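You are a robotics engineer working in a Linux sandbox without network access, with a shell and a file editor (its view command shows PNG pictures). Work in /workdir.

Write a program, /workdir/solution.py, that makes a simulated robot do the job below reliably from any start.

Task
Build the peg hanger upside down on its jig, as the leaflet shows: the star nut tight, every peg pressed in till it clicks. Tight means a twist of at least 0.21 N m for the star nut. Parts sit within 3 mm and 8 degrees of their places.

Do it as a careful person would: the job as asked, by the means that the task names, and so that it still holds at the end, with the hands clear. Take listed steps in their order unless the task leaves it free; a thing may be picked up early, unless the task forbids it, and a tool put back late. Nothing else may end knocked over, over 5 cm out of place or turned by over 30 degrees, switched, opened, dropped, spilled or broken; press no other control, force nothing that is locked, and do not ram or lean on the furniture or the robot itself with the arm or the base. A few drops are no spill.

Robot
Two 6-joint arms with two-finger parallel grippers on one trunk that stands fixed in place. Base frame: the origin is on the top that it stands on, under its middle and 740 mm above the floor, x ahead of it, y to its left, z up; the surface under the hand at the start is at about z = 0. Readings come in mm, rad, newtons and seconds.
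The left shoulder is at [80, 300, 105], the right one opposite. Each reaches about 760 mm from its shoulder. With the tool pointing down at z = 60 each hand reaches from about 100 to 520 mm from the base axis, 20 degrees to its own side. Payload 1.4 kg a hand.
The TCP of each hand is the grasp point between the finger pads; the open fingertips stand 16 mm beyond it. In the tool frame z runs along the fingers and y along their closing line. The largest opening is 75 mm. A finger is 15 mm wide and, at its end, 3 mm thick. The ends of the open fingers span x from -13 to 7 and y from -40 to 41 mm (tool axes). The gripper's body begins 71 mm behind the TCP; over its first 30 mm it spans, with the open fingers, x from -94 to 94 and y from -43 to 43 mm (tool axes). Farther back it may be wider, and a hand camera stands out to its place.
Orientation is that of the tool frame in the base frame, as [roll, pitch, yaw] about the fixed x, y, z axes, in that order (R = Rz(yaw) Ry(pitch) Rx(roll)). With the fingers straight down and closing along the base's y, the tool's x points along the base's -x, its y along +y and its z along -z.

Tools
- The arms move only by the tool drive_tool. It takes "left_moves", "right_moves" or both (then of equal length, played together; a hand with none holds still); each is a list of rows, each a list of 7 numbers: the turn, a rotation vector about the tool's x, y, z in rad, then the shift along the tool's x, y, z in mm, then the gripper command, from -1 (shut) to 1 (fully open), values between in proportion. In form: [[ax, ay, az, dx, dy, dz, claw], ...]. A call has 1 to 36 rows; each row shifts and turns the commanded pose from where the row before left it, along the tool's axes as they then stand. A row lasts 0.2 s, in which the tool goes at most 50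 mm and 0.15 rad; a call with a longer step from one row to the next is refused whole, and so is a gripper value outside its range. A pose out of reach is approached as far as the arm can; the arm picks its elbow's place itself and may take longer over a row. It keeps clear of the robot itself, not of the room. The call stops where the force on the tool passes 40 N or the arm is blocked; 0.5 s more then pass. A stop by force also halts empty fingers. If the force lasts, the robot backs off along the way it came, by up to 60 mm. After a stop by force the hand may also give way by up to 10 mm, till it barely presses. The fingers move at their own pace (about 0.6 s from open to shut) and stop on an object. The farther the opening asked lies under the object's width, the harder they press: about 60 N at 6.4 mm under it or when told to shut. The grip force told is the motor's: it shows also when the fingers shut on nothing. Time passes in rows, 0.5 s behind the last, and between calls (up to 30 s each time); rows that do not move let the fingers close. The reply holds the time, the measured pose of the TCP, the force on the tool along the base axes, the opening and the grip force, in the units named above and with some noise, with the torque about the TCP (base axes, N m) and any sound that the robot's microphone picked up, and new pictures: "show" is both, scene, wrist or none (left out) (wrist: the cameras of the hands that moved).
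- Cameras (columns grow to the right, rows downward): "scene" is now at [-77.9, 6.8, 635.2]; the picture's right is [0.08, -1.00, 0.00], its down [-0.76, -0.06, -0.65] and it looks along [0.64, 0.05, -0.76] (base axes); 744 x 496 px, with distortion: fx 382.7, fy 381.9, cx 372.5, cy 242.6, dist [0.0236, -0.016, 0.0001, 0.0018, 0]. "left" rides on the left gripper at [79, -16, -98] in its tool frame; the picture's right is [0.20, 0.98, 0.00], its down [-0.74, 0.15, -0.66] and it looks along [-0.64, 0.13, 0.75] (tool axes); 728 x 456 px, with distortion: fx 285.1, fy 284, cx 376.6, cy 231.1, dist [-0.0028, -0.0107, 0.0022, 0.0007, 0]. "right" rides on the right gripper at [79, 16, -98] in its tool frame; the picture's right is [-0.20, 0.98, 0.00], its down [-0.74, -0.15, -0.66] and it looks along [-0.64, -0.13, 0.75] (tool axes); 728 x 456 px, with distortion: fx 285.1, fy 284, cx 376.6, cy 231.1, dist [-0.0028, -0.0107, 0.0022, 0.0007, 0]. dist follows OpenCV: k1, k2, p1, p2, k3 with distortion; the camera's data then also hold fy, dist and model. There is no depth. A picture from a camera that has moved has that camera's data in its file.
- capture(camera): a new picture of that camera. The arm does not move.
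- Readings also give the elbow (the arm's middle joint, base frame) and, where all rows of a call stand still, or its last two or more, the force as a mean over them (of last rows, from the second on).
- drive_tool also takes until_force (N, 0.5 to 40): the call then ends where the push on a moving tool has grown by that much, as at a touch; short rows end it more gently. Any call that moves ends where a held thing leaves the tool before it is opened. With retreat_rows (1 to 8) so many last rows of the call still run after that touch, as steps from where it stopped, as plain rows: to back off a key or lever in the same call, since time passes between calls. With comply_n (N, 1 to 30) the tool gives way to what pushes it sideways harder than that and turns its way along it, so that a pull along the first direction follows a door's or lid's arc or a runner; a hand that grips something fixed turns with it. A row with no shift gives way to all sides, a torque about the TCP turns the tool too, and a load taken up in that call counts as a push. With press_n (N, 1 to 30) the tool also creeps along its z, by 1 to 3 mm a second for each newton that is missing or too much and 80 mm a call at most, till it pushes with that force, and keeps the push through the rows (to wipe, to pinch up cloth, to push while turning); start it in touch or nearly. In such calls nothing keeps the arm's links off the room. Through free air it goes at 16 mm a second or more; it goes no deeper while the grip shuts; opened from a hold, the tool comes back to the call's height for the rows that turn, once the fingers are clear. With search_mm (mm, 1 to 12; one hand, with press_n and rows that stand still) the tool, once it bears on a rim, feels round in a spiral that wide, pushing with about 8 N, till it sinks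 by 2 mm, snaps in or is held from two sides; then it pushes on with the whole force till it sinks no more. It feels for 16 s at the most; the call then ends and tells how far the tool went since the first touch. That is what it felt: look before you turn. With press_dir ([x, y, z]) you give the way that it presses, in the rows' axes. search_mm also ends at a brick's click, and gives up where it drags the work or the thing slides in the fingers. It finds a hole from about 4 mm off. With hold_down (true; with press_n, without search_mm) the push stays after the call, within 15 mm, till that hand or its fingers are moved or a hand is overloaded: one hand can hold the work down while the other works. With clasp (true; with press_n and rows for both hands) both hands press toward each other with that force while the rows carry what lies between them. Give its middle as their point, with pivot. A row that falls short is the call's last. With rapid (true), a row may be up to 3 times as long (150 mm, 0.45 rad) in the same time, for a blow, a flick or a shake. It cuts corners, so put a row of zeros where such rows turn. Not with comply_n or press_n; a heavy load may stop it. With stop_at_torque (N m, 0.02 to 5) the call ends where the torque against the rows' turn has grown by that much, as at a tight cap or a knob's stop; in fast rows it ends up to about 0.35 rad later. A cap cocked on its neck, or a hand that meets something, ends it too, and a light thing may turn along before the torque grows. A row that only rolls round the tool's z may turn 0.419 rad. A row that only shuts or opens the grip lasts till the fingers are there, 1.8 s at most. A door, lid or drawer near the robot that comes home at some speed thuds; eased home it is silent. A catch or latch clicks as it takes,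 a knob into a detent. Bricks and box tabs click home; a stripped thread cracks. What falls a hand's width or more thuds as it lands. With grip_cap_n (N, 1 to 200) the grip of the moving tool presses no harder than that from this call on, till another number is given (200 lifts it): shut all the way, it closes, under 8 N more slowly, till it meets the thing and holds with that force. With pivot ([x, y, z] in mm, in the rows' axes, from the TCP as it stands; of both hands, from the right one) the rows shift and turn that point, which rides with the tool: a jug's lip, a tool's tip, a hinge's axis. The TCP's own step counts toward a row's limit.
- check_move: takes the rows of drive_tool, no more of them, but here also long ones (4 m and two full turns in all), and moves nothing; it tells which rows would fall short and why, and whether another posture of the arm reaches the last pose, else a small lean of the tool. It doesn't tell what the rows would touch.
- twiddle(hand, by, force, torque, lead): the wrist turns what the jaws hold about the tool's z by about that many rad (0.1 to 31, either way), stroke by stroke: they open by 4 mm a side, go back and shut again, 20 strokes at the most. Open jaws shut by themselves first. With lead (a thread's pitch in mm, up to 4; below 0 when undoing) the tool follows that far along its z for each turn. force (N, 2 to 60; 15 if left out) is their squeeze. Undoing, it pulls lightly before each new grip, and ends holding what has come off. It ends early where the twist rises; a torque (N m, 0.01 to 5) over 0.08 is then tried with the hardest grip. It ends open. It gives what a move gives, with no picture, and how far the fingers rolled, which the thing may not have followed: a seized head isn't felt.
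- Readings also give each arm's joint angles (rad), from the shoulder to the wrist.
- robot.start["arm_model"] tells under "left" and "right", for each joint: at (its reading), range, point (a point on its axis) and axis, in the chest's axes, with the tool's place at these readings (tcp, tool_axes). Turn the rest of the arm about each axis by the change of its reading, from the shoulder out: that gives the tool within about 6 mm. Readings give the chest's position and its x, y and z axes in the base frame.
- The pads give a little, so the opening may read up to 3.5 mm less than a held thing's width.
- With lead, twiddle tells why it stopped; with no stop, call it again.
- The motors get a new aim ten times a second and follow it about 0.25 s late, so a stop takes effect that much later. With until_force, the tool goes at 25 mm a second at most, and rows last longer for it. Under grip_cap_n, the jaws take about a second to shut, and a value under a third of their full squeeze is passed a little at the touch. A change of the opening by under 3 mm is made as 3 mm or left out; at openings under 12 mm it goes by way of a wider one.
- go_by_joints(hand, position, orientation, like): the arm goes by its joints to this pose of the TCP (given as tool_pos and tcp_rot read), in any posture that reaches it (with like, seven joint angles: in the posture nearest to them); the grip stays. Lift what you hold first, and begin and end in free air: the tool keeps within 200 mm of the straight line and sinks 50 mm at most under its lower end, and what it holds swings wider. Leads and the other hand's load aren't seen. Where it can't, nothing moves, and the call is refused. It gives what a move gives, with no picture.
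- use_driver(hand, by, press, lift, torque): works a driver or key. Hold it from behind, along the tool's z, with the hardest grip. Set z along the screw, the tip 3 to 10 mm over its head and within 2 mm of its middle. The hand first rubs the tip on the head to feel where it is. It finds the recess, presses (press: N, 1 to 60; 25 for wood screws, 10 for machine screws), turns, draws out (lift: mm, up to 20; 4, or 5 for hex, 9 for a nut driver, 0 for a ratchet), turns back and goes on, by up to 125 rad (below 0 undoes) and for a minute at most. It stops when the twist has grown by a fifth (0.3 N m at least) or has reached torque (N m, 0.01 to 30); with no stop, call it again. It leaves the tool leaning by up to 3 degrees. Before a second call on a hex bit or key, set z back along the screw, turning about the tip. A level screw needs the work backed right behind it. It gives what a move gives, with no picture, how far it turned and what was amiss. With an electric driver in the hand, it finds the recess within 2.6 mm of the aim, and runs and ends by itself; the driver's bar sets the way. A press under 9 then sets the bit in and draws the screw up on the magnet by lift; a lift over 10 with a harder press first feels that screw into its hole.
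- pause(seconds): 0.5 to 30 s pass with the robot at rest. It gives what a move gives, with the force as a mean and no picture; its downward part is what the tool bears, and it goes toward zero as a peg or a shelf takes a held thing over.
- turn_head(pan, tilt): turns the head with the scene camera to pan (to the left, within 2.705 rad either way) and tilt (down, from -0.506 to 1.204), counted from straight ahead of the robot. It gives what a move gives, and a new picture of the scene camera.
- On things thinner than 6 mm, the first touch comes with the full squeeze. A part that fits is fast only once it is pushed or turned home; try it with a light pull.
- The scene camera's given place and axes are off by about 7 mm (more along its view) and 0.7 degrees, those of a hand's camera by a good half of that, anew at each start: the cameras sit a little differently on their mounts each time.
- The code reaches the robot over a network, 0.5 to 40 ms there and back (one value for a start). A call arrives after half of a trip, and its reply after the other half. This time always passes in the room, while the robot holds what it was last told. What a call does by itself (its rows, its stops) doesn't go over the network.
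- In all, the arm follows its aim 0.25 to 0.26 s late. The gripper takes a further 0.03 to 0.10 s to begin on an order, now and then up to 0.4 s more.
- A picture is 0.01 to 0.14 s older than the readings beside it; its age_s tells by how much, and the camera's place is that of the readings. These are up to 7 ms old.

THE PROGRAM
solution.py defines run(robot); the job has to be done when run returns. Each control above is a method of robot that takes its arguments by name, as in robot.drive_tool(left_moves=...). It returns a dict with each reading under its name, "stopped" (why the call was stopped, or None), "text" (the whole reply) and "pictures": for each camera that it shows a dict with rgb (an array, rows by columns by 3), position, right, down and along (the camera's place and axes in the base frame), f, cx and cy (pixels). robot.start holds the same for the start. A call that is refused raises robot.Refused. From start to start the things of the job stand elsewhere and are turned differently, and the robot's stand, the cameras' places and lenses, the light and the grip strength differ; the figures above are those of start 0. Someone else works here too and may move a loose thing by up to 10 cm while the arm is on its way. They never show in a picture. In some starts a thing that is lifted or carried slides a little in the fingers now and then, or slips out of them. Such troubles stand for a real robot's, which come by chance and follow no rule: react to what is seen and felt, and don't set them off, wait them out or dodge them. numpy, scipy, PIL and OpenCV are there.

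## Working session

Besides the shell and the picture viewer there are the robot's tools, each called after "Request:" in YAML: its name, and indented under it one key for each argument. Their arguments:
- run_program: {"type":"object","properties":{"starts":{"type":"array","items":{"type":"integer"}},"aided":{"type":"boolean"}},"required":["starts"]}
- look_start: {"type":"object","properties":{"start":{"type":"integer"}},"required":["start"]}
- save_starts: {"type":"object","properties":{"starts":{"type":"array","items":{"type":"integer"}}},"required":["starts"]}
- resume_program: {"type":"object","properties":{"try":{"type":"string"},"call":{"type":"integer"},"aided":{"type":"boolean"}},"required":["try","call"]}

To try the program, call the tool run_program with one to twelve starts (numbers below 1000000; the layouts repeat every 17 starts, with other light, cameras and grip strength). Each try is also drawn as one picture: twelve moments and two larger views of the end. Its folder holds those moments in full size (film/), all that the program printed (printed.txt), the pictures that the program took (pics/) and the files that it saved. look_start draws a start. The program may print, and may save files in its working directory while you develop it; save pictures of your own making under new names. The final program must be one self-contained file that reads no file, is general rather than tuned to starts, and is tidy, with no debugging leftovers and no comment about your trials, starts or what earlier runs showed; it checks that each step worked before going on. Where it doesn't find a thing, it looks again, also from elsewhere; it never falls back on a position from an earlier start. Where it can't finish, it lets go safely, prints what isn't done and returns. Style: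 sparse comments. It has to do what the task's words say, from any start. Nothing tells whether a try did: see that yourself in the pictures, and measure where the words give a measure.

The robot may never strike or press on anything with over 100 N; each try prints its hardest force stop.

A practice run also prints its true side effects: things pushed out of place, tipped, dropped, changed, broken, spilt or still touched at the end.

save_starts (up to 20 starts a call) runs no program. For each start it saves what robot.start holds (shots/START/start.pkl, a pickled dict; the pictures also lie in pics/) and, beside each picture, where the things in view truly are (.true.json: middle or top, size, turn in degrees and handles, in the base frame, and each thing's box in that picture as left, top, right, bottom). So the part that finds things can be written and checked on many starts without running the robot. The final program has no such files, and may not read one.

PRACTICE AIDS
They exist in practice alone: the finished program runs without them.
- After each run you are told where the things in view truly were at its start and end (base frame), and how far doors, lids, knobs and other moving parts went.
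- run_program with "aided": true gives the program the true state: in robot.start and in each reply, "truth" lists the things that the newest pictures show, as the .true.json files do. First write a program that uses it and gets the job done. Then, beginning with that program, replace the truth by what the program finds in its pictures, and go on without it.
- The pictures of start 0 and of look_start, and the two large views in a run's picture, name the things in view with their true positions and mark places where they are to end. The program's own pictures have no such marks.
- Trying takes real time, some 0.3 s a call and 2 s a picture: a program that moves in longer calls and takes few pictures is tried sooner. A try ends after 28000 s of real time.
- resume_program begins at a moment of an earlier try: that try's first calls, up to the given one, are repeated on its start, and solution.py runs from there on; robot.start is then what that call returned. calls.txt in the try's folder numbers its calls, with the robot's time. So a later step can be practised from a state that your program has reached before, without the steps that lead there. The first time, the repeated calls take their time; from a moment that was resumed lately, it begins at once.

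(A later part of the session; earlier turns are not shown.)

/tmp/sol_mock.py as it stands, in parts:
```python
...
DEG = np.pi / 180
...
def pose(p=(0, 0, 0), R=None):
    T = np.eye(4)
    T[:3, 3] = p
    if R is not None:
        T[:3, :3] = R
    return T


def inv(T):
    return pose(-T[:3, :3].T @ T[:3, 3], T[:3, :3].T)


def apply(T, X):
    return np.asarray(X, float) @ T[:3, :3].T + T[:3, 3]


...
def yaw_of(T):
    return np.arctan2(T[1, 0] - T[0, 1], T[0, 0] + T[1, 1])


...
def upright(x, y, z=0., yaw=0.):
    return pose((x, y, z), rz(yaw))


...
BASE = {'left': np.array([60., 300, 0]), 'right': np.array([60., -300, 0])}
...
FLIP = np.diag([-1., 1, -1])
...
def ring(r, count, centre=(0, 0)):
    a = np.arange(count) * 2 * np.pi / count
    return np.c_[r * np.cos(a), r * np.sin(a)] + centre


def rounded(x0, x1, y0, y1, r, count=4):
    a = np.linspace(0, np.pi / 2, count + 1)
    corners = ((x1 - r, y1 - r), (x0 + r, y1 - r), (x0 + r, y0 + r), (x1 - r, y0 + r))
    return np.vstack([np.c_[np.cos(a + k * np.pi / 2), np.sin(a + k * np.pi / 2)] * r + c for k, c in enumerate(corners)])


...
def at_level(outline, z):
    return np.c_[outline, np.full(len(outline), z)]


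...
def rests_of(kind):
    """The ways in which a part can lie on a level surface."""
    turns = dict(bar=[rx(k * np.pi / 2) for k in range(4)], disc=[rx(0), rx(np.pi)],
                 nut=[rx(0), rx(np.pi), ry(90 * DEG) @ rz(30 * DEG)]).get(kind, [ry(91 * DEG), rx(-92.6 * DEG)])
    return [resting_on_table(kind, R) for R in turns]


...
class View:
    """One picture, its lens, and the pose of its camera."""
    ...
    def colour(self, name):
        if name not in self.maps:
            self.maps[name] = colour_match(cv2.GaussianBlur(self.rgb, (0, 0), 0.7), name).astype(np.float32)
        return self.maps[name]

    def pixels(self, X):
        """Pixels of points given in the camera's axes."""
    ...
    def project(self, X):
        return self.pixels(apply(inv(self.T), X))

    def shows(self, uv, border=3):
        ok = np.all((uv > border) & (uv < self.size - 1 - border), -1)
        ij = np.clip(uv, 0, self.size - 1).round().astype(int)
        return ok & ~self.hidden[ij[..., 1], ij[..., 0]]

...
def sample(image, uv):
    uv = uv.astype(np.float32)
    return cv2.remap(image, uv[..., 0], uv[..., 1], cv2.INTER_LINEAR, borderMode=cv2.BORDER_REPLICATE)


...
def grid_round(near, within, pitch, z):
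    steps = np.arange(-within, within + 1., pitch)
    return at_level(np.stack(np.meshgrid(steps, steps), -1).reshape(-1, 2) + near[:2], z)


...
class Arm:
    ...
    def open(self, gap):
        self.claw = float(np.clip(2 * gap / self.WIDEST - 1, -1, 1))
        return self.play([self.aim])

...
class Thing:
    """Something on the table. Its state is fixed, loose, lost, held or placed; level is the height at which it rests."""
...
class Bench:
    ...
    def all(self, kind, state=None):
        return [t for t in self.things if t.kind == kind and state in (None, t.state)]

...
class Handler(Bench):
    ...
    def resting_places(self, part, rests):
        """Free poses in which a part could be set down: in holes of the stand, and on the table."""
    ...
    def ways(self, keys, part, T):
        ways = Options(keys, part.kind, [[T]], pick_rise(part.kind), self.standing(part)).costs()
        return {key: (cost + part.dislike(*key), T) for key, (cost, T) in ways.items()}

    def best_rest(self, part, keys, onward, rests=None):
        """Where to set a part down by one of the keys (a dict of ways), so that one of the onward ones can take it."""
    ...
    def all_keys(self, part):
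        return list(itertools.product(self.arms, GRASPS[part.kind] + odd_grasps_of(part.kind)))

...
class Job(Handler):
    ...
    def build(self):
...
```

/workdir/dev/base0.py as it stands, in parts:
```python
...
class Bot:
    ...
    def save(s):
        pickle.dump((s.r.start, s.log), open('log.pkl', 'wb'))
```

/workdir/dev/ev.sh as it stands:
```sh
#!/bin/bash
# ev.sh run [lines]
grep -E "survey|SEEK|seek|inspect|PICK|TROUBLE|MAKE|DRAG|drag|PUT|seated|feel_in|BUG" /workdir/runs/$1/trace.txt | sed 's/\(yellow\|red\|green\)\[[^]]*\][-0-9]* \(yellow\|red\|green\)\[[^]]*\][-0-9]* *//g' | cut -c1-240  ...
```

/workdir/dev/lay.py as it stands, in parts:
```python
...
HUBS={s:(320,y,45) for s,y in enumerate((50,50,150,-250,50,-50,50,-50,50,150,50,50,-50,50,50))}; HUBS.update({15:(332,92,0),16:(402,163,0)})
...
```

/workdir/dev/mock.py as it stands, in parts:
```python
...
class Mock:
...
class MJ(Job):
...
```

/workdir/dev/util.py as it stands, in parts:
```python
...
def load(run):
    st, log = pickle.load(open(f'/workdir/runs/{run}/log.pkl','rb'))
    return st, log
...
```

```bash
cd /workdir && head -5 dev/vu.py | cut -c1-200; for r in 046_start229 046_start237; do echo == $r; n=$(grep -n "does not click" runs/$r/trace.txt | head -1 | cut -d: -f1); sed -n "$((n-75)),$((n+70))p" runs/$r/trace.txt | grep -E "PICK|dab off|rim off|PRESS|TROUBLE|hold moved|heard|look#" | cut -c1-170; done
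```

```text
import pickle,time,json,sys,glob,os
for f in sorted(glob.glob('/workdir/src/*.py')): exec(compile(open(f).read(),f,'exec'))
np.set_printoptions(suppress=True, linewidth=170, precision=2)
def load(run): return pickle.load(open(f'/workdir/runs/{run}/log.pkl','rb'))
def shot(s): return pickle.load(open(f'/workdir/shots/{s}/start.pkl','rb'))
== 046_start229
[574] look#88 r cam [-0.4  0.4 -0.1 -0.1 -0.1 -0.1] ji:0.76/66 ye:0.89/23 ba:0.83/30 ba:0.79/95 di:0.62/32 nu:0.71/152 ye*:0.72/84
[574]       hold moved (tool axes) [-0.1 -0.1  0.1] [ 0.1 -0.9 -0.0] part at [ 91.0  -0.2 127.7] [-0.2 -1.0  0.3]
[580]    . dab off [2.55, 2.29, -0.39] F [3.0 5.0 2.9]
[581] look#89 r cam [ 0.9 -0.1 -0.4  0.0  0.1 -0.0] ji:0.74/77 ye:0.90/18 ba:0.84/32 ba:0.76/63 di:0.68/28 nu:0.73/155 ye*:0.64/85
[581]       hold moved (tool axes) [ 0.0 -0.1 -0.1] [ 0.3  0.4 -0.2] part at [ 92.7  -3.8 121.2] [-0.2 -0.2  0.4]
[581]    . rim off [4.11, -1.04, 0.0]
[585] look#90 r cam [-1.5  0.2  0.5 -0.0 -0.2 -0.1] ji:0.74/78 ye:0.90/25 ba:0.83/36 ba:0.76/72 di:0.76/29 nu:0.73/154 ye*:0.69/86
[585]       hold moved (tool axes) [-0.0  0.0  0.0] [ 0.0  0.0 -0.0] part at [ 91.1  -3.1 122.7] [-0.1  0.3 -0.1]
[592]    . dab off [-0.52, 1.25, -1.13] F [0.5 0.3 1.9]
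[598]     drive_tool None ['heard: snap']
[601]    PRESS True height -0.2
[603] PICK right yellow[173, -278, 15]78 lean 10 w 16 at [-2.0  0.0 31.9] heading 0 real 995
[606] look#91 r cam [ 0.1 -0.2  0.5 -0.3  0.1 -0.1] ji:0.38/51 st:0.82/107 ye:0.80/92 re:0.84/51 re:0.82/72 re:0.70/72 re:0.81/81 gr:0.82/88 ba:0.60/96
[608] look#92 r cam [-0.0 -0.1  0.2 -0.1 -0.0 -0.0] ji:0.36/52 st:0.82/109 ye:0.77/104 re:0.75/76 re:0.81/76 re:0.71/72 re:0.81/90 gr:0.77/102 ba:0.00/99
[617] look#93 r cam [ 0.0 -0.3  0.2 -0.0  0.0  0.0] ji:0.30/16 st:0.79/152 re:0.77/90 re:0.82/101 re:0.81/105 gr:0.78/126 ba:0.05/37 ye*:0.56/70
[617]       hold moved (tool axes) [-0.9  0.3 -0.3] [-2.2 -1.2  0.5] part at [-328.7 -132.1   58.6] [ 2.7 -0.3 33.4]
[619] look#94 r cam [-0.4 -0.3  0.3  0.2 -0.2 -0.1] hu:0.50/45 ji:0.70/134 ye:0.72/85 ye:0.00/13 ye:0.71/114 ba:0.84/166 ba:0.77/106 di:0.83/36 nu:0.44/23 ba:0.82/142 ye*
[619]       hold moved (tool axes) [-0.2 -0.2 -0.2] [ 0.2  0.4 -0.0] part at [-92.8  -5.6 154.0] [-0.3  0.8  2.4]
[624] look#95 r cam [-0.5 -0.1  0.5 -0.0 -0.2 -0.1] hu:0.67/35 ji:0.74/126 ye:0.79/60 ye:0.68/134 ba:0.83/172 ba:0.71/108 di:0.77/26 nu:0.64/48 ba:0.81/151 ye*:0.49/72
[624]       hold moved (tool axes) [-0.3  0.1 -0.2] [-0.6 -0.1  0.1] part at [-89.6  -3.3 125.2] [-0.2  0.1  2.1]
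[629]    . dab off [-0.57, 0.14, -2.21] F [4.0 6.6 6.3]
[630] look#96 r cam [ 0.5 -0.1 -0.0 -0.0  0.0 -0.0] hu:0.70/37 ji:0.73/129 ye:0.70/46 ye:0.01/9 ye:0.70/134 ba:0.82/164 ba:0.68/104 di:0.76/26 nu:0.59/47 ba:0.80/150 ye*:
[630]       hold moved (tool axes) [-0.5  0.1 -0.3] [-1.0  0.2  0.2] part at [-90.6  -5.0 119.3] [0.0 0.0 2.0]
[630]    . rim off [0.27, -4.26, 0.0]
[634] look#97 r cam [ 0.2  0.1 -0.2 -0.0  0.0  0.0] hu:0.68/34 ji:0.73/126 ye:0.76/60 ye:0.70/137 ba:0.85/174 ba:0.69/107 di:0.78/26 nu:0.71/49 ba:0.81/152 ye*:0.42/70
[634]       hold moved (tool axes) [-0.0  0.0 -0.0] [ 0.0  0.0 -0.0] part at [-89.9  -1.6 124.4] [0.1 0.1 1.4]
[640]    . dab off [-0.18, 0.18, -0.6] F [1.7 2.5 4.0]
[651]    PRESS False height 9.6
[651] TROUBLE the yellow peg does not click in
[654] look#98 r cam [ 0.3 -0.3 -0.4  0.1  0.0 -0.1] hu:0.56/52 ji:0.71/131 ye:0.75/94 ye:0.00/13 ye:0.71/120 ba:0.84/162 ba:0.73/115 di:0.82/36 nu:0.37/20 ba:0.81/143 ye*
[654]       hold moved (tool axes) [-1.0 -0.3 -0.6] [ 0.4  0.1 -0.0] part at [-89.8  -0.1 157.4] [-0.6 -0.1  0.6]
[659] look#99 r cam [-0.3 -0.1  0.5  0.0 -0.2  0.0] hu:0.64/34 ji:0.74/126 ye:0.79/58 ye:0.67/136 ba:0.82/175 ba:0.69/107 di:0.77/26 nu:0.64/48 ba:0.81/152 ye*:0.52/74
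[659]       hold moved (tool axes) [-0.2  0.1  0.2] [-1.0 -0.2  0.2] part at [-89.2  -1.5 125.2] [ 0.8 -0.3  1.0]
[663]    . dab off [0.37, 0.06, 0.68] F [1.8 2.7 5.0]
[664] look#100 r cam [ 0.2  0.0 -0.2 -0.0  0.0 -0.0] hu:0.62/42 ji:0.75/126 ye:0.73/44 ye:0.66/136 ba:0.83/178 ba:0.67/104 di:0.78/29 nu:0.58/43 ba:0.81/152 ye*:0.55/74
[664]       hold moved (tool axes) [-0.1  0.1  0.5] [-0.2  1.2  0.0] part at [-90.1  -4.5 121.9] [0.6 0.5 0.5]
[664]    . rim off [3.11, -3.38, -0.0]
[668] look#101 r cam [-0.3 -0.1  0.3  0.1 -0.1  0.0] hu:0.69/41 ji:0.74/125 ye:0.75/59 ye:0.01/15 ye:0.70/137 ba:0.85/174 ba:0.71/106 di:0.78/28 nu:0.62/46 ba:0.81/151 ye
[668]       hold moved (tool axes) [-0.0  0.0 -0.0] [-0.0 -0.0  0.0] part at [-89.3  -2.2 123.4] [ 0.1 -0.0  0.6]
[675]    . dab off [-0.33, 1.29, -0.17] F [1.9 2.2 3.7]
[678] look#102 r cam [ 0.3 -0.1  0.0 -0.0  0.1 -0.0] hu:0.69/35 ji:0.73/113 ye:0.77/72 ye:0.32/16 ye:0.68/138 ba:0.82/209 ba:0.73/112 di:0.73/23 nu:0.68/56 ba:0.82/153 ye
[678]       hold moved (tool axes) [-0.0 -0.0 -0.0] [ 0.0 -0.0  0.0] part at [-90.2   1.6 124.3] [ 0.3 -0.1  0.8]
[682]    . dab off [0.33, 0.24, -2.61] F [2.5 4.2 5.1]
[687]     drive_tool None ['heard: snap']
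[690]    PRESS True height 0.2
[692] PICK right red[273, -300, 15]76 lean 25 w 11.75 at [ 0.0  3.4 24.5] heading -90 real 1124
[695] look#103 r cam [ 0.4  0.1 -0.2  0.0  0.1  0.2] st:0.81/74 re:0.80/79 re:0.85/38 gr:0.81/96
[697] look#104 r cam [ 0.2  0.0  0.0 -0.0  0.0  0.1] st:0.81/78 re:0.78/96 re:0.86/56 gr:0.81/124
[706] look#105 r cam [ 0.3 -0.2  0.3 -0.1  0.0  0.1] st:0.82/110 re:0.81/106 gr:0.80/166 re*:0.78/54
[706]       hold moved (tool axes) [-0.7 -0.5  0.0] [-0.2 -0.6  0.1] part at [-284.4 -211.0   58.7] [-0.1  0.2 28.8]
[708] look#106 r cam [-1.3 -1.8  1.8  0.3 -0.3 -0.4] hu:0.64/80 ji:0.69/98 ye:0.81/56 ye:0.80/105 ye:0.78/166 ba:0.87/36 ba:0.76/34 ba:0.57/76 di:0.81/96 nu:0.68/129 ba:0
[708]       hold moved (tool axes) [-0.0 -0.0  0.2] [-0.1 -0.5  0.0] part at [  0.7 149.2 154.5] [-1.8 -1.8 90.3]
[713] look#107 r cam [ 0.6 -0.6 -0.3  0.1  0.1 -0.1] hu:0.67/85 ji:0.67/95 ye:0.80/26 ye:0.78/98 ye:0.74/185 ba:0.84/28 ba:0.79/22 ba:0.74/43 di:0.81/102 nu:0.66/132 ba:0
[713]       hold moved (tool axes) [0.1 0.0 0.2] [ 0.1  0.7 -0.1] part at [ -0.8 150.3 121.7] [ 0.7  1.3 90.5]
[718]    . dab off [0.52, 0.38, -1.52] F [1.1 6.1 4.8]
[719] look#108 r cam [-0.5 -0.0  0.2  0.1  0.0 -0.1] hu:0.67/86 ji:0.65/94 ye:0.77/36 ye:0.81/114 ye:0.69/186 ba:0.86/29 ba:0.76/26 ba:0.72/44 di:0.80/102 nu:0.61/134 ba:
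== 046_start237
[789]       hold moved (tool axes) [-0.0  0.1  0.1] [-0.2 -0.0  0.0] part at [147.0   4.1 159.1] [-1.5  0.6  2.5]
[794] look#116 l cam [-0.6  0.6  0.3 -0.2 -0.1 -0.0] hu:0.71/92 ji:0.78/89 ye:0.84/114 ye:0.75/185 ba:0.80/98 ba:0.80/13 ba:0.80/225 di:0.79/94 nu:0.73/95 re*:0.81/37
[794]       hold moved (tool axes) [-0.1  0.1  0.1] [-0.2 -0.5  0.0] part at [150.0   4.8 126.1] [-0.6 -0.1  2.4]
[799]    . dab off [1.35, -1.82, -2.14] F [3.8 0.2 4.9]
[800] look#117 l cam [ 0.8  0.4 -0.2 -0.0  0.2 -0.0] hu:0.73/92 ji:0.79/86 ye:0.83/118 ye:0.73/194 ba:0.81/101 ba:0.86/16 ba:0.78/226 di:0.80/97 nu:0.75/92 re*:0.66/29
[800]       hold moved (tool axes) [-0.2  0.0  0.1] [-0.0 -0.1  0.0] part at [145.3   2.5 119.5] [-0.2 -0.3  2.3]
[800]    . rim off [0.34, -4.7, 0.0]
[804] look#118 l cam [-0.8  0.1 -0.0  0.0 -0.2 -0.0] hu:0.74/93 ji:0.77/87 ye:0.83/116 ye:0.76/198 ba:0.81/102 ba:0.80/12 ba:0.81/225 di:0.79/94 nu:0.73/84 re*:0.77/37
[804]       hold moved (tool axes) [ 0.0 -0.0  0.0] [ 0.0  0.0 -0.0] part at [148.1   4.0 123.4] [-0.0  0.1  2.4]
[811]    . dab off [0.29, -0.25, -1.55] F [1.8 0.1 3.9]
[818]     drive_tool None ['heard: snap']
[821]    PRESS True height 0.3
[823] PICK left red[203, 104, 15]68 lean 20 w 11.75 at [ 0.0  3.0 24.8] heading -90 real 1337
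[826] look#119 l cam [ 1.2 -1.1 -0.3  0.1  0.1  0.5] hu:0.68/43 ji:0.69/120 st:0.84/152 ye:0.92/15 ye:0.65/92 ye:0.71/72 re:0.74/67 re:0.78/77 re:0.79/98 re:0.73/91 gr:0.
[828] look#120 l cam [ 0.1  0.1  0.6 -0.1 -0.1 -0.0] hu:0.59/24 ji:0.70/107 st:0.82/150 ye:0.64/68 ye:0.78/32 re:0.75/67 re:0.85/90 re:0.82/112 re:0.72/106 gr:0.70/115 ba
[836] look#121 l cam [ 0.4 -0.2  0.3  0.0  0.0  0.1] hu:0.59/31 ji:0.68/80 st:0.82/153 ye:0.65/54 ye:0.75/56 re:0.76/44 re:0.80/120 re:0.72/108 gr:0.68/120 ba:0.79/80 ba:
[836]       hold moved (tool axes) [-1.2  0.2 -0.0] [ 0.3 -1.8 -0.1] part at [-69.6 191.9  55.7] [ -1.4   0.3 -23.0]
[838] look#122 l cam [-0.3 -1.7 -0.6  0.1  0.0  0.3] hu:0.69/78 ji:0.77/96 ye:0.81/101 ye:0.79/155 ye:0.83/20 ba:0.79/82 ba:0.81/29 ba:0.78/27 di:0.74/94 nu:0.76/103 ba:0
[838]       hold moved (tool axes) [-0.1 -0.0  0.0] [-0.0 -0.2  0.0] part at [-152.9   -1.7  154.3] [-2.3  1.5  1.8]
[843] look#123 l cam [ 0.0 -0.2  0.2 -0.1  0.1  0.0] hu:0.74/80 ji:0.76/87 ye:0.77/94 ye:0.75/184 ba:0.72/62 ba:0.79/23 ba:0.79/18 di:0.79/98 nu:0.76/108 ba:0.80/213 re*:
[843]       hold moved (tool axes) [ 0.2 -0.0 -0.0] [-0.1  1.2  0.0] part at [-148.8   -4.3  124.2] [ 1.4 -0.3  2.1]
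[848]    . dab off [-0.22, 0.14, -2.47] F [ 3.9 -1.5  2.8]
[849] look#124 l cam [ 0.6  0.3  1.1 -0.0  0.1 -0.0] hu:0.73/80 ji:0.76/82 ye:0.78/88 ye:0.73/185 ba:0.77/56 ba:0.70/14 di:0.80/92 nu:0.76/109 ba:0.80/209 re*:0.68/39
[849]       hold moved (tool axes) [0.0 0.0 0.2] [ 0.0 -0.7 -0.0] part at [-152.3   -5.4  118.8] [-1.1  0.3  1.8]
[849]    . rim off [-0.81, -3.27, -0.0]
[852] look#125 l cam [-0.7 -0.6 -1.3  0.0 -0.2  0.1] hu:0.72/80 ji:0.75/84 ye:0.77/93 ye:0.74/184 ba:0.78/57 ba:0.72/16 ba:0.83/12 di:0.79/96 nu:0.76/109 ba:0.81/208 re*:
[852]       hold moved (tool axes) [-0.0  0.0 -0.0] [ 0.0  0.0 -0.0] part at [-152.2   -1.2  125.1] [-0.9  0.2  1.6]
[859]    . dab off [0.61, -0.32, -0.42] F [-0.3 -0.8  3.4]
[870]    PRESS False height 10.3
[870] TROUBLE the red peg does not click in
[873] look#126 l cam [ 0.1 -0.8  0.3  0.0  0.1  0.1] hu:0.66/79 ji:0.76/90 ye:0.80/104 ye:0.77/164 ye:0.83/16 ba:0.77/85 ba:0.82/27 ba:0.79/25 di:0.75/96 nu:0.77/122 ba:0
[873]       hold moved (tool axes) [-0.4  0.1  0.1] [ 0.1 -0.3 -0.0] part at [-148.3   -3.6  155.1] [-2.4  1.5  1.5]
[878] look#127 l cam [ 0.0 -0.1 -0.4 -0.0 -0.0  0.1] hu:0.70/82 ji:0.74/83 ye:0.79/88 ye:0.74/188 ba:0.82/60 ba:0.70/16 ba:0.85/11 di:0.79/96 nu:0.75/109 ba:0.80/211 re*:
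[878]       hold moved (tool axes) [0.3 0.1 0.3] [-0.6  1.5  0.2] part at [-149.7   -3.7  120.7] [ 1.7 -0.8  1.9]
[887]    . dab off [0.31, -0.85, -0.18] F [ 3.0 -2.6  3.8]
[888] look#128 l cam [ 0.6  0.4  1.3 -0.0  0.2 -0.1] hu:0.72/83 ji:0.76/83 ye:0.78/83 ye:0.73/186 ba:0.81/59 di:0.81/86 nu:0.76/109 ba:0.80/216 re*:0.80/41
[888]       hold moved (tool axes) [-0.4  0.0  0.1] [-0.0 -0.6  0.0] part at [-153.1   -7.5  121.1] [-0.8  0.1  2.2]
[888]    . rim off [3.29, -3.34, 0.0]
[892] look#129 l cam [-0.4 -0.5 -1.0  0.0 -0.1  0.1] hu:0.72/80 ji:0.77/81 ye:0.79/96 ye:0.74/184 ba:0.79/54 ba:0.66/16 ba:0.85/12 di:0.80/96 nu:0.75/109 ba:0.81/210 re*:
[892]       hold moved (tool axes) [-0.0 -0.0 -0.0] [-0.0  0.0 -0.0] part at [-150.9   -1.2  124.4] [ 0.2 -0.1  1.2]
[896]    . dab off [0.82, -1.04, -0.37] F [ 4.5 -4.9  6.7]
[899] look#130 l cam [-0.2 -0.1 -0.4  0.0 -0.1  0.0] hu:0.71/81 ji:0.76/78 ye:0.78/97 ye:0.72/184 ba:0.80/54 ba:0.68/15 ba:0.86/10 di:0.79/92 nu:0.75/110 ba:0.79/218 re*:
[899]       hold moved (tool axes) [ 0.0 -0.0  0.0] [ 0.0  0.0 -0.0] part at [-150.1   -3.0  125.3] [-0.3  0.4  1.4]
[903]    . dab off [0.13, -0.56, -1.61] F [ 2.0 -2.5  2.9]
[910]     drive_tool None ['heard: snap']
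[913]    PRESS True height 0.2
[915] PICK left red[163, 8, 15]66 lean 30 w 16 at [ 3.9 -0.0 24.2] heading 180 real 1516
[918] look#131 l cam [ 0.1 -1.1 -0.4  0.3  0.1 -0.1] st:0.84/81 re:0.83/98 re:0.83/84 gr:0.83/108
[920] look#132 l cam [ 0.2 -0.5 -0.1  0.2  0.0  0.1] st:0.83/86 re:0.76/100 re:0.83/123 gr:0.83/142
[928] look#133 l cam [-0.1 -0.4 -0.1  0.1 -0.0 -0.0] st:0.74/115 re:0.81/156 gr:0.83/151 re*:0.74/82
[928]       hold moved (tool axes) [-0.3 -0.1 -0.5] [-0.1 -2.8  0.1] part at [-161.1  239.5   55.0] [  0.5   2.3 -24.2]
[930] look#134 l cam [-0.1  0.3 -1.0  0.1  0.1 -0.1] ji:0.78/33 ye:0.77/144 ba:0.80/59 re*:0.74/82
[930]       hold moved (tool axes) [ 0.1 -0.0 -0.3] [ 0.0 -0.0 -0.0] part at [  -0.5 -149.3  162.7] [-1.4  3.9 91.4]
[935] look#135 l cam [-0.0  0.2 -0.2 -0.0  0.0 -0.0] ji:0.72/40 ye:0.71/202 ba:0.71/98 re*:0.66/72
[935]       hold moved (tool axes) [ 0.1 -0.1  0.1] [ 0.1  0.3 -0.1] part at [   1.5 -150.3  122.4] [ 0.2 -0.4 91.2]
```

```bash
while pgrep -f dev/mock.py >/dev/null; do sleep 10; done; wc -l /tmp/out2
```

```text
Still running in the background as job /tmp/bash_jobs.1000/ed21b1d22a92 (pid 5732).
```

```bash
for i in $(seq 55); do [ $(wc -l < /tmp/out2) -ge 91 ] && break; sleep 10; done; wc -l /tmp/out2; grep -c " ok " /tmp/out2; grep -E "FAIL|\{|Error" /tmp/out2 | cut -c1-330; kill -- -$(cat /tmp/bash_jobs.1000/ed21b1d22a92/pid)
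```

```text
91 /tmp/out2
89
15 315 FAIL [332.  92.] {'Not done: hanger arm, lock disc, star nut, tig': 1} bL15 bL45 bL20 DRAGTrue[ 34. -30.] DRAGTrue[-34.  30.] DRAGTrue[ 34. -30.] DRAGTrue[-34.  30.] DRAGTrue[ 34. -30.] DRAGTrue[-34.  30.] DRAGTrue[ 34. -30.] DRAGTrue[-34.  30.] DRAGTrue[ 34. -30.] DRAGTrue[-34.  30.] DRAGTrue[ 34. -30.] DRAGTrue[-60.  53
301 301 FAIL [320.  50.] {'no hand can get at the yellow peg': 6, 'Not done: yellow peg, red peg, red peg, red pe': 1} bL20 bL20 bL10 bL25 dL20 nR25 [L25 120] yL35 yR15 yR35 DRAGFalse[0. 0.] rR-20 PUT[ 256. -259.   15.]t0 rL50 PUT[ 204. -262.   15.]t0 rR10 PUT[ 263. -363.   15.]t0 gR15 PUT[ 211. -366.   15.]t0 rR15 PUT[ 259. -31bash: kill: (-5732) - No such process
```

```bash
cd /workdir && grep FAIL /tmp/out2 | cut -c1-1200; grep -E "DRAG" /tmp/out2 | grep -v FAIL | sed 's/ n[LR].*//' | cut -c1-200
```

```text
15 315 FAIL [332.  92.] {'Not done: hanger arm, lock disc, star nut, tig': 1} bL15 bL45 bL20 DRAGTrue[ 34. -30.] DRAGTrue[-34.  30.] DRAGTrue[ 34. -30.] DRAGTrue[-34.  30.] DRAGTrue[ 34. -30.] DRAGTrue[-34.  30.] DRAGTrue[ 34. -30.] DRAGTrue[-34.  30.] DRAGTrue[ 34. -30.] DRAGTrue[-34.  30.] DRAGTrue[ 34. -30.] DRAGTrue[-60.  53.] DRAGTrue[ 34. -30.] DRAGTrue[-34.  30.] DRAGTrue[ 34. -30.] DRAGTrue[-34.  30.] DRAGTrue[ 34. -30.] DRAGTrue[-34.  30.] DRAGTrue[ 34. -30.] DRAGTrue[-34.  30.] DRAGTrue[ 34. -30.] DRAGTrue[-34.  30.] DRAGTrue[ 34. -30.] DRAGTrue[-34.  30.] DRAGTrue[ 34. -30.] DRAGTrue[-34.  30.] DRAGTrue[ 34. -30.] DRAGTrue[-34.  30.] DRAGTrue[ 34. -30.] DRAGTrue[-34.  30.] DRAGTrue[ 34. -30.] calls 438 rows 2215 looks 114 cpu 208
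301 301 FAIL [320.  50.] {'no hand can get at the yellow peg': 6, 'Not done: yellow peg, red peg, red peg, red pe': 1} bL20 bL20 bL10 bL25 dL20 nR25 [L25 120] yL35 yR15 yR35 DRAGFalse[0. 0.] rR-20 PUT[ 256. -259.   15.]t0 rL50 PUT[ 204. -262.   15.]t0 rR10 PUT[ 263. -363.   15.]t0 gR15 PUT[ 211. -366.   15.]t0 rR15 PUT[ 259. -311.   15.]t0 DRAGFalse[0. 0.] DRAGFalse[0. 0.] gR-10 PUT[ 211. -366.   15.]t0 rR0 PUT[ 204. -262.   15.]t0 rR20 PUT[ 259. -311.   15.]t0 rR15 PUT[ 263. -363.   15.]t0 rR20 PUT[ 256. -259.   15.]t0 DRAGFalse[0. 0.] DRAGFalse[0. 0.] gR10 PUT[ 211. -366.   15.]t0 rR0 PUT[ 204. -262.   15.]t0 rR0 PUT[ 259. -311.   15.]t0 rR0 PUT[ 263. -363.   15.]t0 rR15 PUT[ 256. -259.   15.]t0 DRAGFalse[0. 0.] calls 951 rows 3115 looks 200 cpu 142
3 103 ok [ 320. -250.]  bR10 bR15 bR35 DRAGTrue[-120.    3.] bR0 dR15
16 116 ok [402. 163.]  bL-20 bL15 bL45 bL30 PUT[175. -74.   0.]t0 bL0 DRAGTrue[-60.  53.] dL45
3 203 ok [ 320. -250.]  bR15 bR10 bR40 DRAGTrue[-120.   -3.] bR0 dR20
15 215 ok [332.  92.]  bL15 bL45 bL15 DRAGTrue[ 35. -28.] DRAGTrue[ 93. -76.] bL10 dL45
16 216 ok [402. 163.]  bL-20 bL15 bL45 bL45 PUT[246. -96.   0.]t0 bL5 DRAGTrue[-34.  29.] dL45
3 303 ok [ 320. -250.]  bR10 bR10 bR30 DRAGTrue[-120.    3.] bR0 dR20
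16 316 ok [402. 163.]  bL-20 bL15 bL45 bL45 PUT[ 180. -141.    0.]t0 bL10 DRAGTrue[-55.  58.] dL45
307 307 ok [ 402. -163.]  bR-20 bR10 bR15 bR20 dR20 DRAGTrue[ -5. -45.]
321 321 ok [320. -50.]  bL35 bL10 bL40 bR15 dL25
```

```bash
cd /workdir && dev/ev.sh 046_start236 22 | cut -c1-150; cat > /tmp/d15.py <<'E'
import sys; args=sys.argv[1:]; __name__='x'
exec(open('/workdir/dev/mock.py').read())
n,jit=map(int,args[0].split(':'))
r=Mock(n); job=MJ(r); job.s=n; job.jit=jit
class Stop(BaseException): pass
def mw(s,part,onward): s.dbg=part,onward; raise Stop
_mw=MJ.make_way; MJ.make_way=mw
try: job.build()
except Stop: pass
part,onward=job.dbg; MJ.make_way=_mw
def K(k): return f'{k[0].hand[0]} {k[1].T[:3,3].round()} lean{k[1].lean/DEG:.0f} h{yaw_of(pose(R=k[1].T[:3,:3]@FLIP))/DEG:.0f}'
def draw(job,extra=(),size=900):
    im=np.full((size,size,3),255,np.uint8); sc=size/1200
    P=lambda X:np.c_[size/2-X[:,1]*sc,size-(X[:,0]+150)*sc].astype(np.int32)
    for t in job.things+list(extra):
        for T,(a,b,c,r) in t.shape.blocks:
            cv2.polylines(im,[P(apply(t.T@T,at_level(rounded(-a,a,-b,b,min(r,a,b)),c)))],True,(255,180,180) if t in extra else dict(yellow=(0,180,220),red=(0,0,255),green=(0,160,0),disc=(160,160,0)).get(t.kind,(0,0,0)))
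        if t.kind=='bar' and t not in extra: cv2.circle(im,tuple(map(int,P(t.T[None,:3,3])[0])),3,(255,0,0),-1)
    for b in BASE.values():
        for r in (58,600): cv2.circle(im,tuple(map(int,P(b[None])[0])),int(r*sc),(180,180,180))
    G=np.array(job.ground); cv2.polylines(im,[P(G[ConvexHull(G).vertices])],True,(0,200,0))
    cv2.imwrite('/tmp/s.png',im[200:])
print(job.log,part.kind,part.T[:3,3],yaw_of(part.T)/DEG)
print('onward',len(onward),[K(k) for k in onward][:30])
w=job.ways(job.all_keys(part),part,part.T); print('ways',len(w),sorted([(round(c),K(k)) for k,(c,_) in w.items()])[:12])
R=job.resting_places(part,rests_of(part.kind)); print('rests',len(R))
c,k,T=job.best_rest(part,w,onward); print(c,k and K(k),T if T is None else T[:3,3])
draw(job,[Thing(part.kind,T) for T in R])
E
python /tmp/d15.py 15:315
```

```text
[4] survey hub[335, 89, 0]-0 jig[335, 89, 0]-0 leaflet[475, -107, 0]-52 stand[178, -74, 0]78 green[167, -125, 15]78 bar[520, 275, 0]-39 bar[684, 232, 
[22]    . inspect True bar[514, 279, 0]-39
[25]    . inspect True bar[328, 311, 0]-39
[25] PICK left bar[515, 280, 0]-39 lean 15 w 16 at [33.5  0.0 18.8] heading 0 real 57
[54]    feel_in left 0.3
[58]    seated bar [-0.2  0.5 -0.0  0.2  0.0  0.3]
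[58] PICK left bar[679, 238, 0]136 lean 45 w 16 at [40.9 -0.0 17.8] heading 180 real 92
[92]    feel_in left 0.2
[96]    seated bar [-0.7  0.0  0.0  0.3 -0.2  0.1]
[96] PICK left bar[476, 232, 0]-44 lean 15 w 16 at [33.5  0.0 18.8] heading 0 real 140
[122]    feel_in left 0.4
[126]    seated bar [ 0.2  0.5 -0.1  0.5 -0.2  0.1]
[126] MAKE_WAY bar[329, 311, 0]-39 
[126] DRAG bar[329, 311, 0]-39 
[138] drag ends True bar[294, 339, 0]-39
[141]    . inspect True bar[300, 335, 0]-39
[141] MAKE_WAY bar[300, 335, 0]-39 
[141] PICK left bar[300, 335, 0]-39 lean 30 w 16 at [32.1  0.0 18.9] heading 0 real 225
[153] PUT DOWN [277.0 324.4   0.0] 0 0
[167]    . inspect True bar[281, 324, 0]0
[167] PICK left bar[281, 324, 0]0 lean -10 w 16 at [36.1  0.0 19.5] heading 0 real 257
[193]    feel_in left -0.4
['bL15', 'bL45', 'bL20'] bar [334.46 304.24   0.  ] -41.39721145374448
onward 53 ['l [37.  0. 21.] lean-20 h0', 'l [36.  0. 20.] lean-10 h0', 'l [35.  0. 18.] lean0 h0', 'l [34.  0. 18.] lean5 h0', 'l [37. -0. 18.] lean0 h180', 'l [38. -0. 18.] lean5 h180', 'l [38. -0. 18.] lean10 h180', 'l [39. -0. 19.] lean15 h180', 'l [39. -0. 19.] lean20 h180', 'l [39. -0. 19.] lean25 h180', 'l [40. -0. 19.] lean30 h180', 'l [40. -0. 19.] lean35 h180', 'l [41. -0. 18.] lean40 h180', 'l [41. -0. 18.] lean45 h180', 'l [41. -0. 17.] lean50 h180', 'l [49.  0. 21.] lean-20 h0', 'l [48.  0. 20.] lean-10 h0', 'l [47.  0. 18.] lean0 h0', 'l [46.  0. 18.] lean5 h0', 'l [49. -0. 18.] lean0 h180', 'l [50. -0. 18.] lean5 h180', 'l [50. -0. 18.] lean10 h180', 'l [51. -0. 19.] lean15 h180', 'l [51. -0. 19.] lean20 h180', 'l [51. -0. 19.] lean25 h180', 'l [52. -0. 19.] lean30 h180', 'l [52. -0. 19.] lean35 h180', 'l [53. -0. 18.] lean40 h180', 'l [53. -0. 18.] lean45 h180', 'l [53. -0. 17.] lean50 h180']
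ways 35 [(2, 'l [-4.  3. 21.] lean30 h3'), (2, 'l [-5.  0. 18.] lean45 h0'), (2, 'l [10.  0. 18.] lean45 h0'), (3, 'l [-3.  3. 21.] lean15 h2'), (3, 'l [-3.  5. 22.] lean15 h3'), (3, 'l [-4.  0. 19.] lean30 h0'), (3, 'l [-4.  5. 22.] lean30 h7'), (3, 'l [-5.  2. 20.] lean45 h5'), (3, 'l [-5.  4. 21.] lean45 h10'), (3, 'l [-5. -2. 20.] lean45 h-5'), (3, 'l [-5. -4. 21.] lean45 h-10'), (3, 'l [10.  2. 20.] lean45 h5')]
rests 0
1000.0 None None
```

View /tmp/s.png

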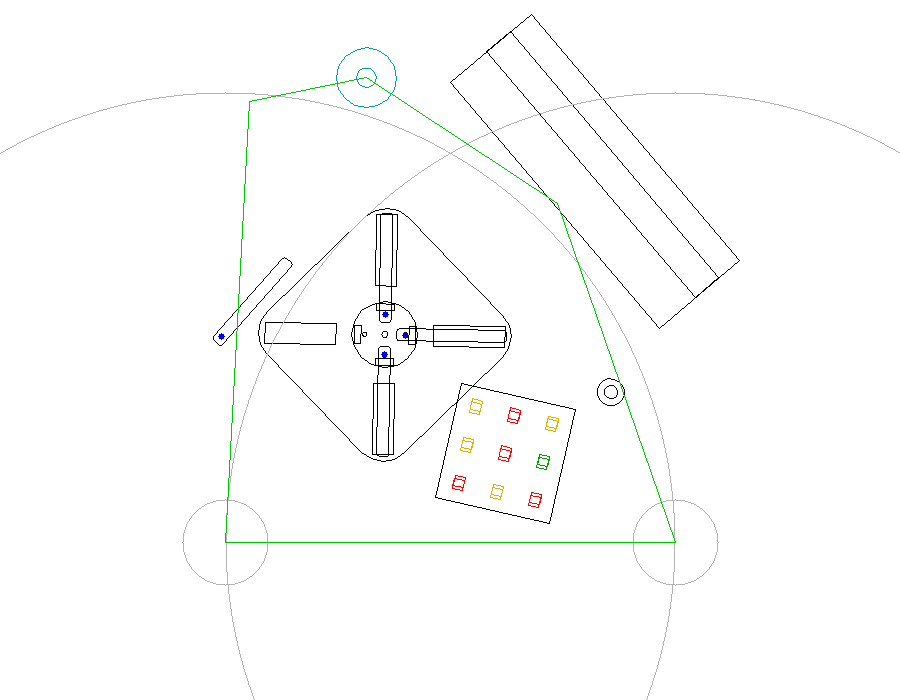

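```bash
cd /workdir && python - <<'E'
from PIL import Image
import glob
fs=[sorted(glob.glob(f'runs/046_start{s}/pics/*scene.png')) for s in (236,237,224,221)]
print([len(f) for f in fs])
W=Image.new('RGB',(3*420,4*280))
for i,f in enumerate(fs):
    for j,p in enumerate(f[1:4]): W.paste(Image.open(p).resize((420,280)),(420*j,280*i))
W.save('/tmp/s.png')
E
```

```text
[3, 19, 2, 3]
```

View /tmp/s.png

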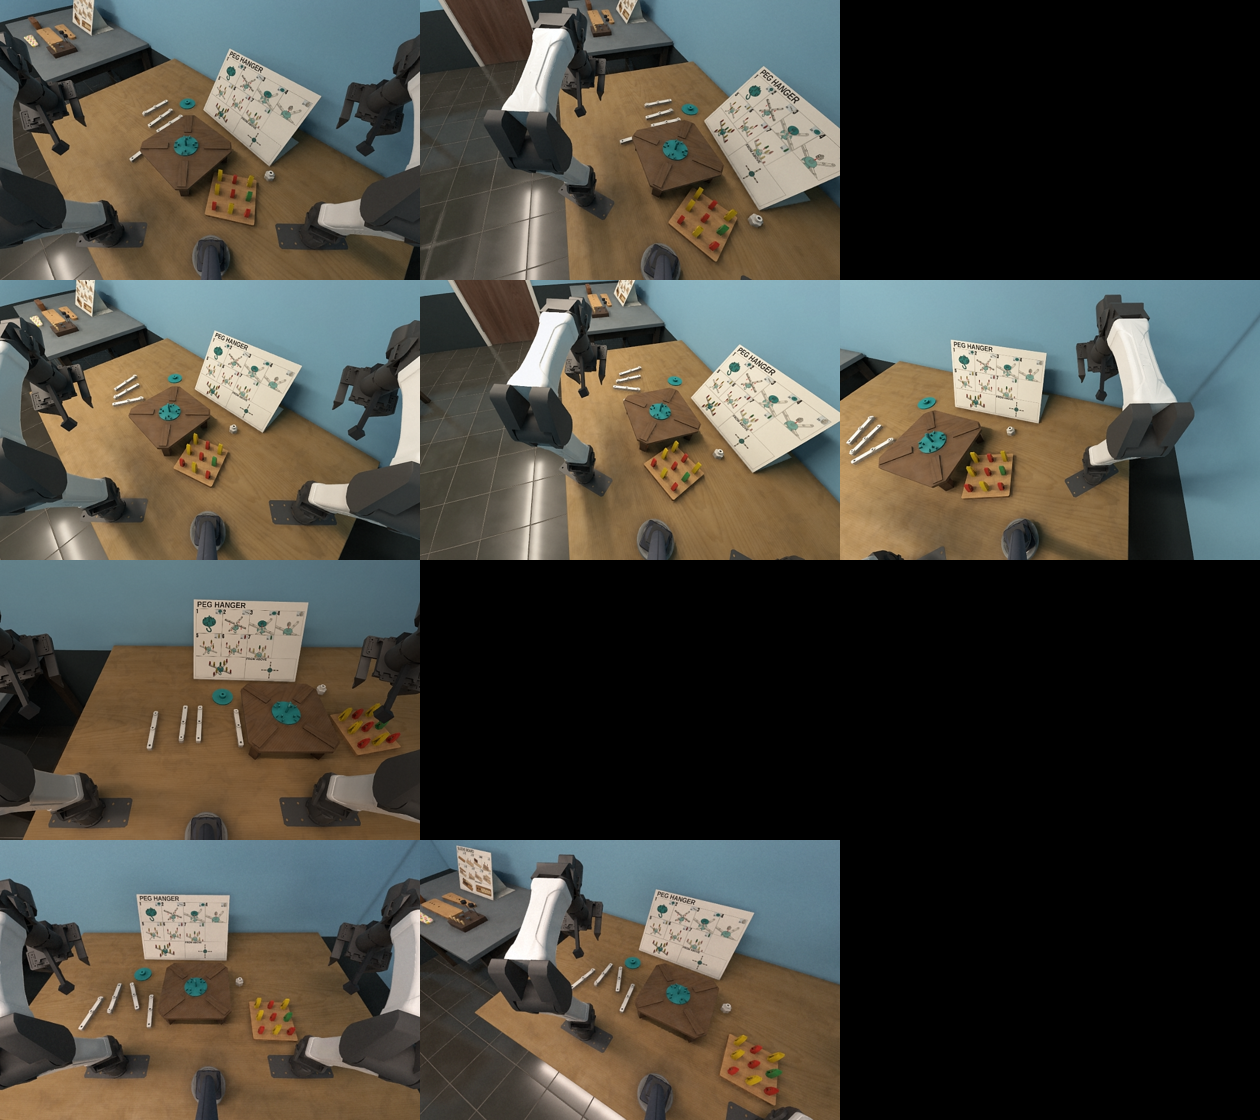

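```bash
cd /workdir && sed -n 1,125p src/c_vision.py; grep -n "def grid_round" -A8 src/*.py; grep -n "def pattern_scores" -A22 src/c_vision.py; ls runs/046_start236/pics | head -8; cat runs/046_start236/pics/$(ls runs/046_start236/pics | grep scene.json | tail -1) | head -c 600
```

```text
# ---------------------------------------------------------------- pictures

def ramp(x, zero, one):
    return np.clip((x - zero) / (one - zero), 0, 1)


def colour_match(rgb, colour):
    """How well each colour (last axis, 0 to 255) fits a material, from 0 to 1."""
    hsv = cv2.cvtColor(np.asarray(rgb, np.float32).reshape(1, -1, 3), cv2.COLOR_RGB2HSV).reshape(rgb.shape)
    h, s, v = hsv[..., 0], hsv[..., 1], hsv[..., 2]

    def hue(middle, half, soft):
        return ramp(np.abs(wrap(h - middle, 360)), half + soft, half)
    if colour == 'teal':
        return hue(178, 12, 8) * ramp(s, .3, .5) * ramp(v, 12, 25)
    if colour == 'white':
        return ramp(s, .42, .28) * ramp(v, 45, 80)
    if colour == 'red':
        return hue(0, 12, 7) * ramp(s, .5, .62) * ramp(v, 25, 45)
    if colour == 'yellow':
        return hue(50, 8, 5) * ramp(s, .62, .75) * ramp(v, 30, 55)
    if colour == 'green':
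        return hue(125, 28, 15) * ramp(s, .25, .4) * ramp(v, 15, 30)
    if colour == 'wood':
        return hue(27, 13, 10) * ramp(s, .2, .35)
    return ramp(v, 130, 70) * ramp(s * v, 45, 25)


class View:
    """One picture, its lens, and the pose of its camera."""

    def __init__(self, picture):
        self.rgb = picture['rgb'].astype(np.float32)
        self.K = np.array([[picture['f'], 0, picture['cx']], [0, picture.get('fy', picture['f']), picture['cy']], [0, 0, 1]])
        self.dist = np.array(picture.get('dist', np.zeros(5)), float)
        axes = np.array([picture['right'], picture['down'], picture['along']]).T
        self.expect(pose(picture['position'], Rotation.from_matrix(axes).as_matrix()))
        self.size = np.array(self.rgb.shape[1::-1])
        self.hidden = np.zeros(self.rgb.shape[:2], bool)
        self.maps = {}

    def expect(self, T, spread=None):
        self.T, self.expected, self.spread = T, T, spread

    def colour(self, name):
        if name not in self.maps:
            self.maps[name] = colour_match(cv2.GaussianBlur(self.rgb, (0, 0), 0.7), name).astype(np.float32)
        return self.maps[name]

    def pixels(self, X):
        """Pixels of points given in the camera's axes."""
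        z = np.maximum(X[..., 2], 1.)
        x, y = X[..., 0] / z, X[..., 1] / z
        k1, k2, p1, p2, k3 = self.dist
        r2 = np.minimum(x * x + y * y, 3.)
        g = 1 + r2 * (k1 + r2 * (k2 + r2 * k3))
        u = x * g + 2 * p1 * x * y + p2 * (r2 + 2 * x * x)
        v = y * g + p1 * (r2 + 2 * y * y) + 2 * p2 * x * y
        return np.stack([u * self.K[0, 0] + self.K[0, 2], v * self.K[1, 1] + self.K[1, 2]], -1)

    def project(self, X):
        return self.pixels(apply(inv(self.T), X))

    def shows(self, uv, border=3):
        ok = np.all((uv > border) & (uv < self.size - 1 - border), -1)
        ij = np.clip(uv, 0, self.size - 1).round().astype(int)
        return ok & ~self.hidden[ij[..., 1], ij[..., 0]]

    def outline(self, hulls, grow=0):
        """The pixels that convex solids cover; their corners are given in the camera's axes."""
        mask = np.zeros(self.hidden.shape, np.uint8)
        for X in hulls:
            if X[:, 2].min() > 5:
                cv2.fillConvexPoly(mask, cv2.convexHull(np.round(self.pixels(X) * 8).astype(np.int32)), 1, shift=3)
        return cv2.dilate(mask, cv2.getStructuringElement(cv2.MORPH_ELLIPSE, (2 * grow + 1,) * 2)) > 0

    def covered_by(self, bodies, grow=0):
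        return self.outline([apply(b.in_camera(self), X) for b in bodies for X in b.shape.hulls], grow)

    def hide_balls(self, balls):
        mask = self.hidden.astype(np.uint8)
        for X, r in zip(apply(inv(self.T), balls[:, :3]), balls[:, 3]):
            if X[2] > r + 10 and norm(X[:2]) < 1.7 * X[2]:
                size = r * self.K[0, 0] * norm(X) / X[2] ** 2
                cv2.circle(mask, tuple(int(c) for c in self.pixels(X)), int(size) + 2, 1, -1)
        self.hidden = mask > 0


def sample(image, uv):
    uv = uv.astype(np.float32)
    return cv2.remap(image, uv[..., 0], uv[..., 1], cv2.INTER_LINEAR, borderMode=cv2.BORDER_REPLICATE)


# ---------------------------------------------------------------- fitting shapes to edges

def solids_seen(view, bodies):
    """The bodies' convex solids in the camera's axes: planes, centres and radii."""
    parts = []
    for body in bodies:
        C, (planes, centres, radii) = body.in_camera(view), body.shape.solids
        parts.append((planes @ inv(C), apply(C, centres), radii))
    return [np.concatenate(column) for column in zip(*parts)]


def unhidden(solids, X):
    planes, centres, radii = solids
    free, length = np.ones(len(X), bool), norm(X)
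    d = X / length[:, None]
    along = d @ centres.T
    near = (np.sum(centres ** 2, 1) - along ** 2 < radii ** 2) & (along - radii < length[:, None]) & (along + radii > 0)
    i, j = np.nonzero(near)
    if len(i):
        rate = np.einsum('nkc,nc->nk', planes[j, :, :3], d[i])
        t = -planes[j, :, 3] / np.where(np.abs(rate) < 1e-9, 1e-9, rate)
        enter = np.max(np.where(rate < -1e-9, t, 0), 1)
        leave = np.minimum(np.min(np.where(rate >= -1e-9, t, 1e9), 1), length[i])
        free[i[enter < leave]] = False
    return free


class Body:
    """A shape at a pose: in the room, or, if it is held, in the axes of that hand's camera.
    slack holds how far the pose may be off, along and about its own axes."""
src/c_vision.py:277:def grid_round(near, within, pitch, z):
src/c_vision.py-278-    steps = np.arange(-within, within + 1., pitch)
src/c_vision.py-279-    return at_level(np.stack(np.meshgrid(steps, steps), -1).reshape(-1, 2) + near[:2], z)
src/c_vision.py-280-
src/c_vision.py-281-
src/c_vision.py-282-def coloured_places(view, image, z, pitch, near, within):
src/c_vision.py-283-    """Grid points at height z whose pixels have the colour."""
src/c_vision.py-284-    X = grid_round(near, within, pitch, z)
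src/c_vision.py-285-    C = apply(inv(view.T), X)
264:def pattern_scores(view, image, inside, outside, places, yaws, strict=1.):
265-    """How much more of the image's colour lies at the inside points than at the outside ones, by place and yaw."""
266-    image = np.where(view.hidden, UNSEEN, image).astype(np.float32)
267-    points, to_camera = np.vstack([inside, outside]), inv(view.T)
268-    origins = apply(to_camera, places).astype(np.float32)[:, None]
269-    scores = np.zeros((len(places), len(yaws)))
270-    for k, yaw in enumerate(yaws):
271-        uv = view.pixels(origins + (points @ (to_camera[:3, :3] @ rz(yaw)).T).astype(np.float32)).astype(np.float32)
272-        value = cv2.remap(image, uv[..., 0], uv[..., 1], cv2.INTER_LINEAR, borderValue=UNSEEN)
273-        scores[:, k] = value[:, :len(inside)].mean(1) - ramp(value[:, len(inside):], UNSEEN, 1).sum(1) * strict / max(len(outside), 1)
274-    return scores
275-
276-
277-def grid_round(near, within, pitch, z):
278-    steps = np.arange(-within, within + 1., pitch)
279-    return at_level(np.stack(np.meshgrid(steps, steps), -1).reshape(-1, 2) + near[:2], z)
280-
281-
282-def coloured_places(view, image, z, pitch, near, within):
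283-    """Grid points at height z whose pixels have the colour."""
284-    X = grid_round(near, within, pitch, z)
285-    C = apply(inv(view.T), X)
286-    uv = view.pixels(C)
000_left.json
000_left.png
000_right.json
000_right.png
000_scene.json
000_scene.png
003_scene.json
003_scene.png
{"position": [-87.6, 39.6, 635.2], "right": [0.4798, -0.8774, 0.0], "down": [-0.6699, -0.3663, -0.6458], "along": [0.5666, 0.3098, -0.7635], "f": 330.1, "cx": 372.5, "cy": 242.6, "fy": 329.5, "dist": [0.0236, -0.016, 0.0001, 0.0018, 0], "model": "radial", "age_s": 0.106}
```

```bash
cd /workdir && cat > /tmp/tb.py <<'E'
exec(open('/workdir/dev/lay.py').read())
from PIL import Image
def bare_table(view, near):
    places = grid_round(near, 480, 30, 0)
    X = apply(inv(view.T), (places[:, None] + at_level(np.vstack([ring(45, 6), ring(90, 12)]), 0)).reshape(-1,3)).reshape(len(places),-1,3)
    uv = view.pixels(X)
    return places[np.all(view.shows(uv) & (sample(view.colour('wood'), uv) > float(sys.argv[1])), 1), :2]
ims=[np.full((700,800,3),255,np.uint8) for _ in range(2)]; n=0
P=lambda X:np.c_[400-X[:,1]/2,350-X[:,0]/2]
bg=[]
for r in sorted(glob.glob('/workdir/runs/0[34]*_start*')):
    s=int(r.split('start')[1])%17; x,y,a=HUBS[s]; F=upright(x,y,0,(a-45)*DEG)
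    for f in sorted(glob.glob(r+'/pics/*scene.json'))[1:7]:
        d=json.load(open(f)); d['rgb']=np.array(Image.open(f[:-4]+'png').convert('RGB')); v=View(d); n+=1
        G=bare_table(v,F[:3,3])
        if len(G):
            for p in P(apply(inv(F),at_level(G,0))): cv2.circle(ims[0],tuple(map(int,p)),1,(255,0,0) if s<15 else (0,0,255),-1)
        if n%9==0:
            jj,ii=np.meshgrid(np.arange(800),np.arange(700)); X=apply(F,np.c_[(350-ii.ravel())*2.,(400-jj.ravel())*2.,0*ii.ravel()]); uv=v.project(X).reshape(700,800,2)
            im=sample(v.rgb,uv); im[~v.shows(uv)]=np.nan; bg.append(im)
B=np.nan_to_num(np.nanmedian(bg,0))[...,::-1].astype(np.uint8); m=ims[0].min(2)<255; B=B.copy(); B[m]=ims[0][m]
cv2.imwrite('/tmp/s.png',B); print(n)
E
python /tmp/tb.py .95 2>&1 | tail -3
```

```text
115
```

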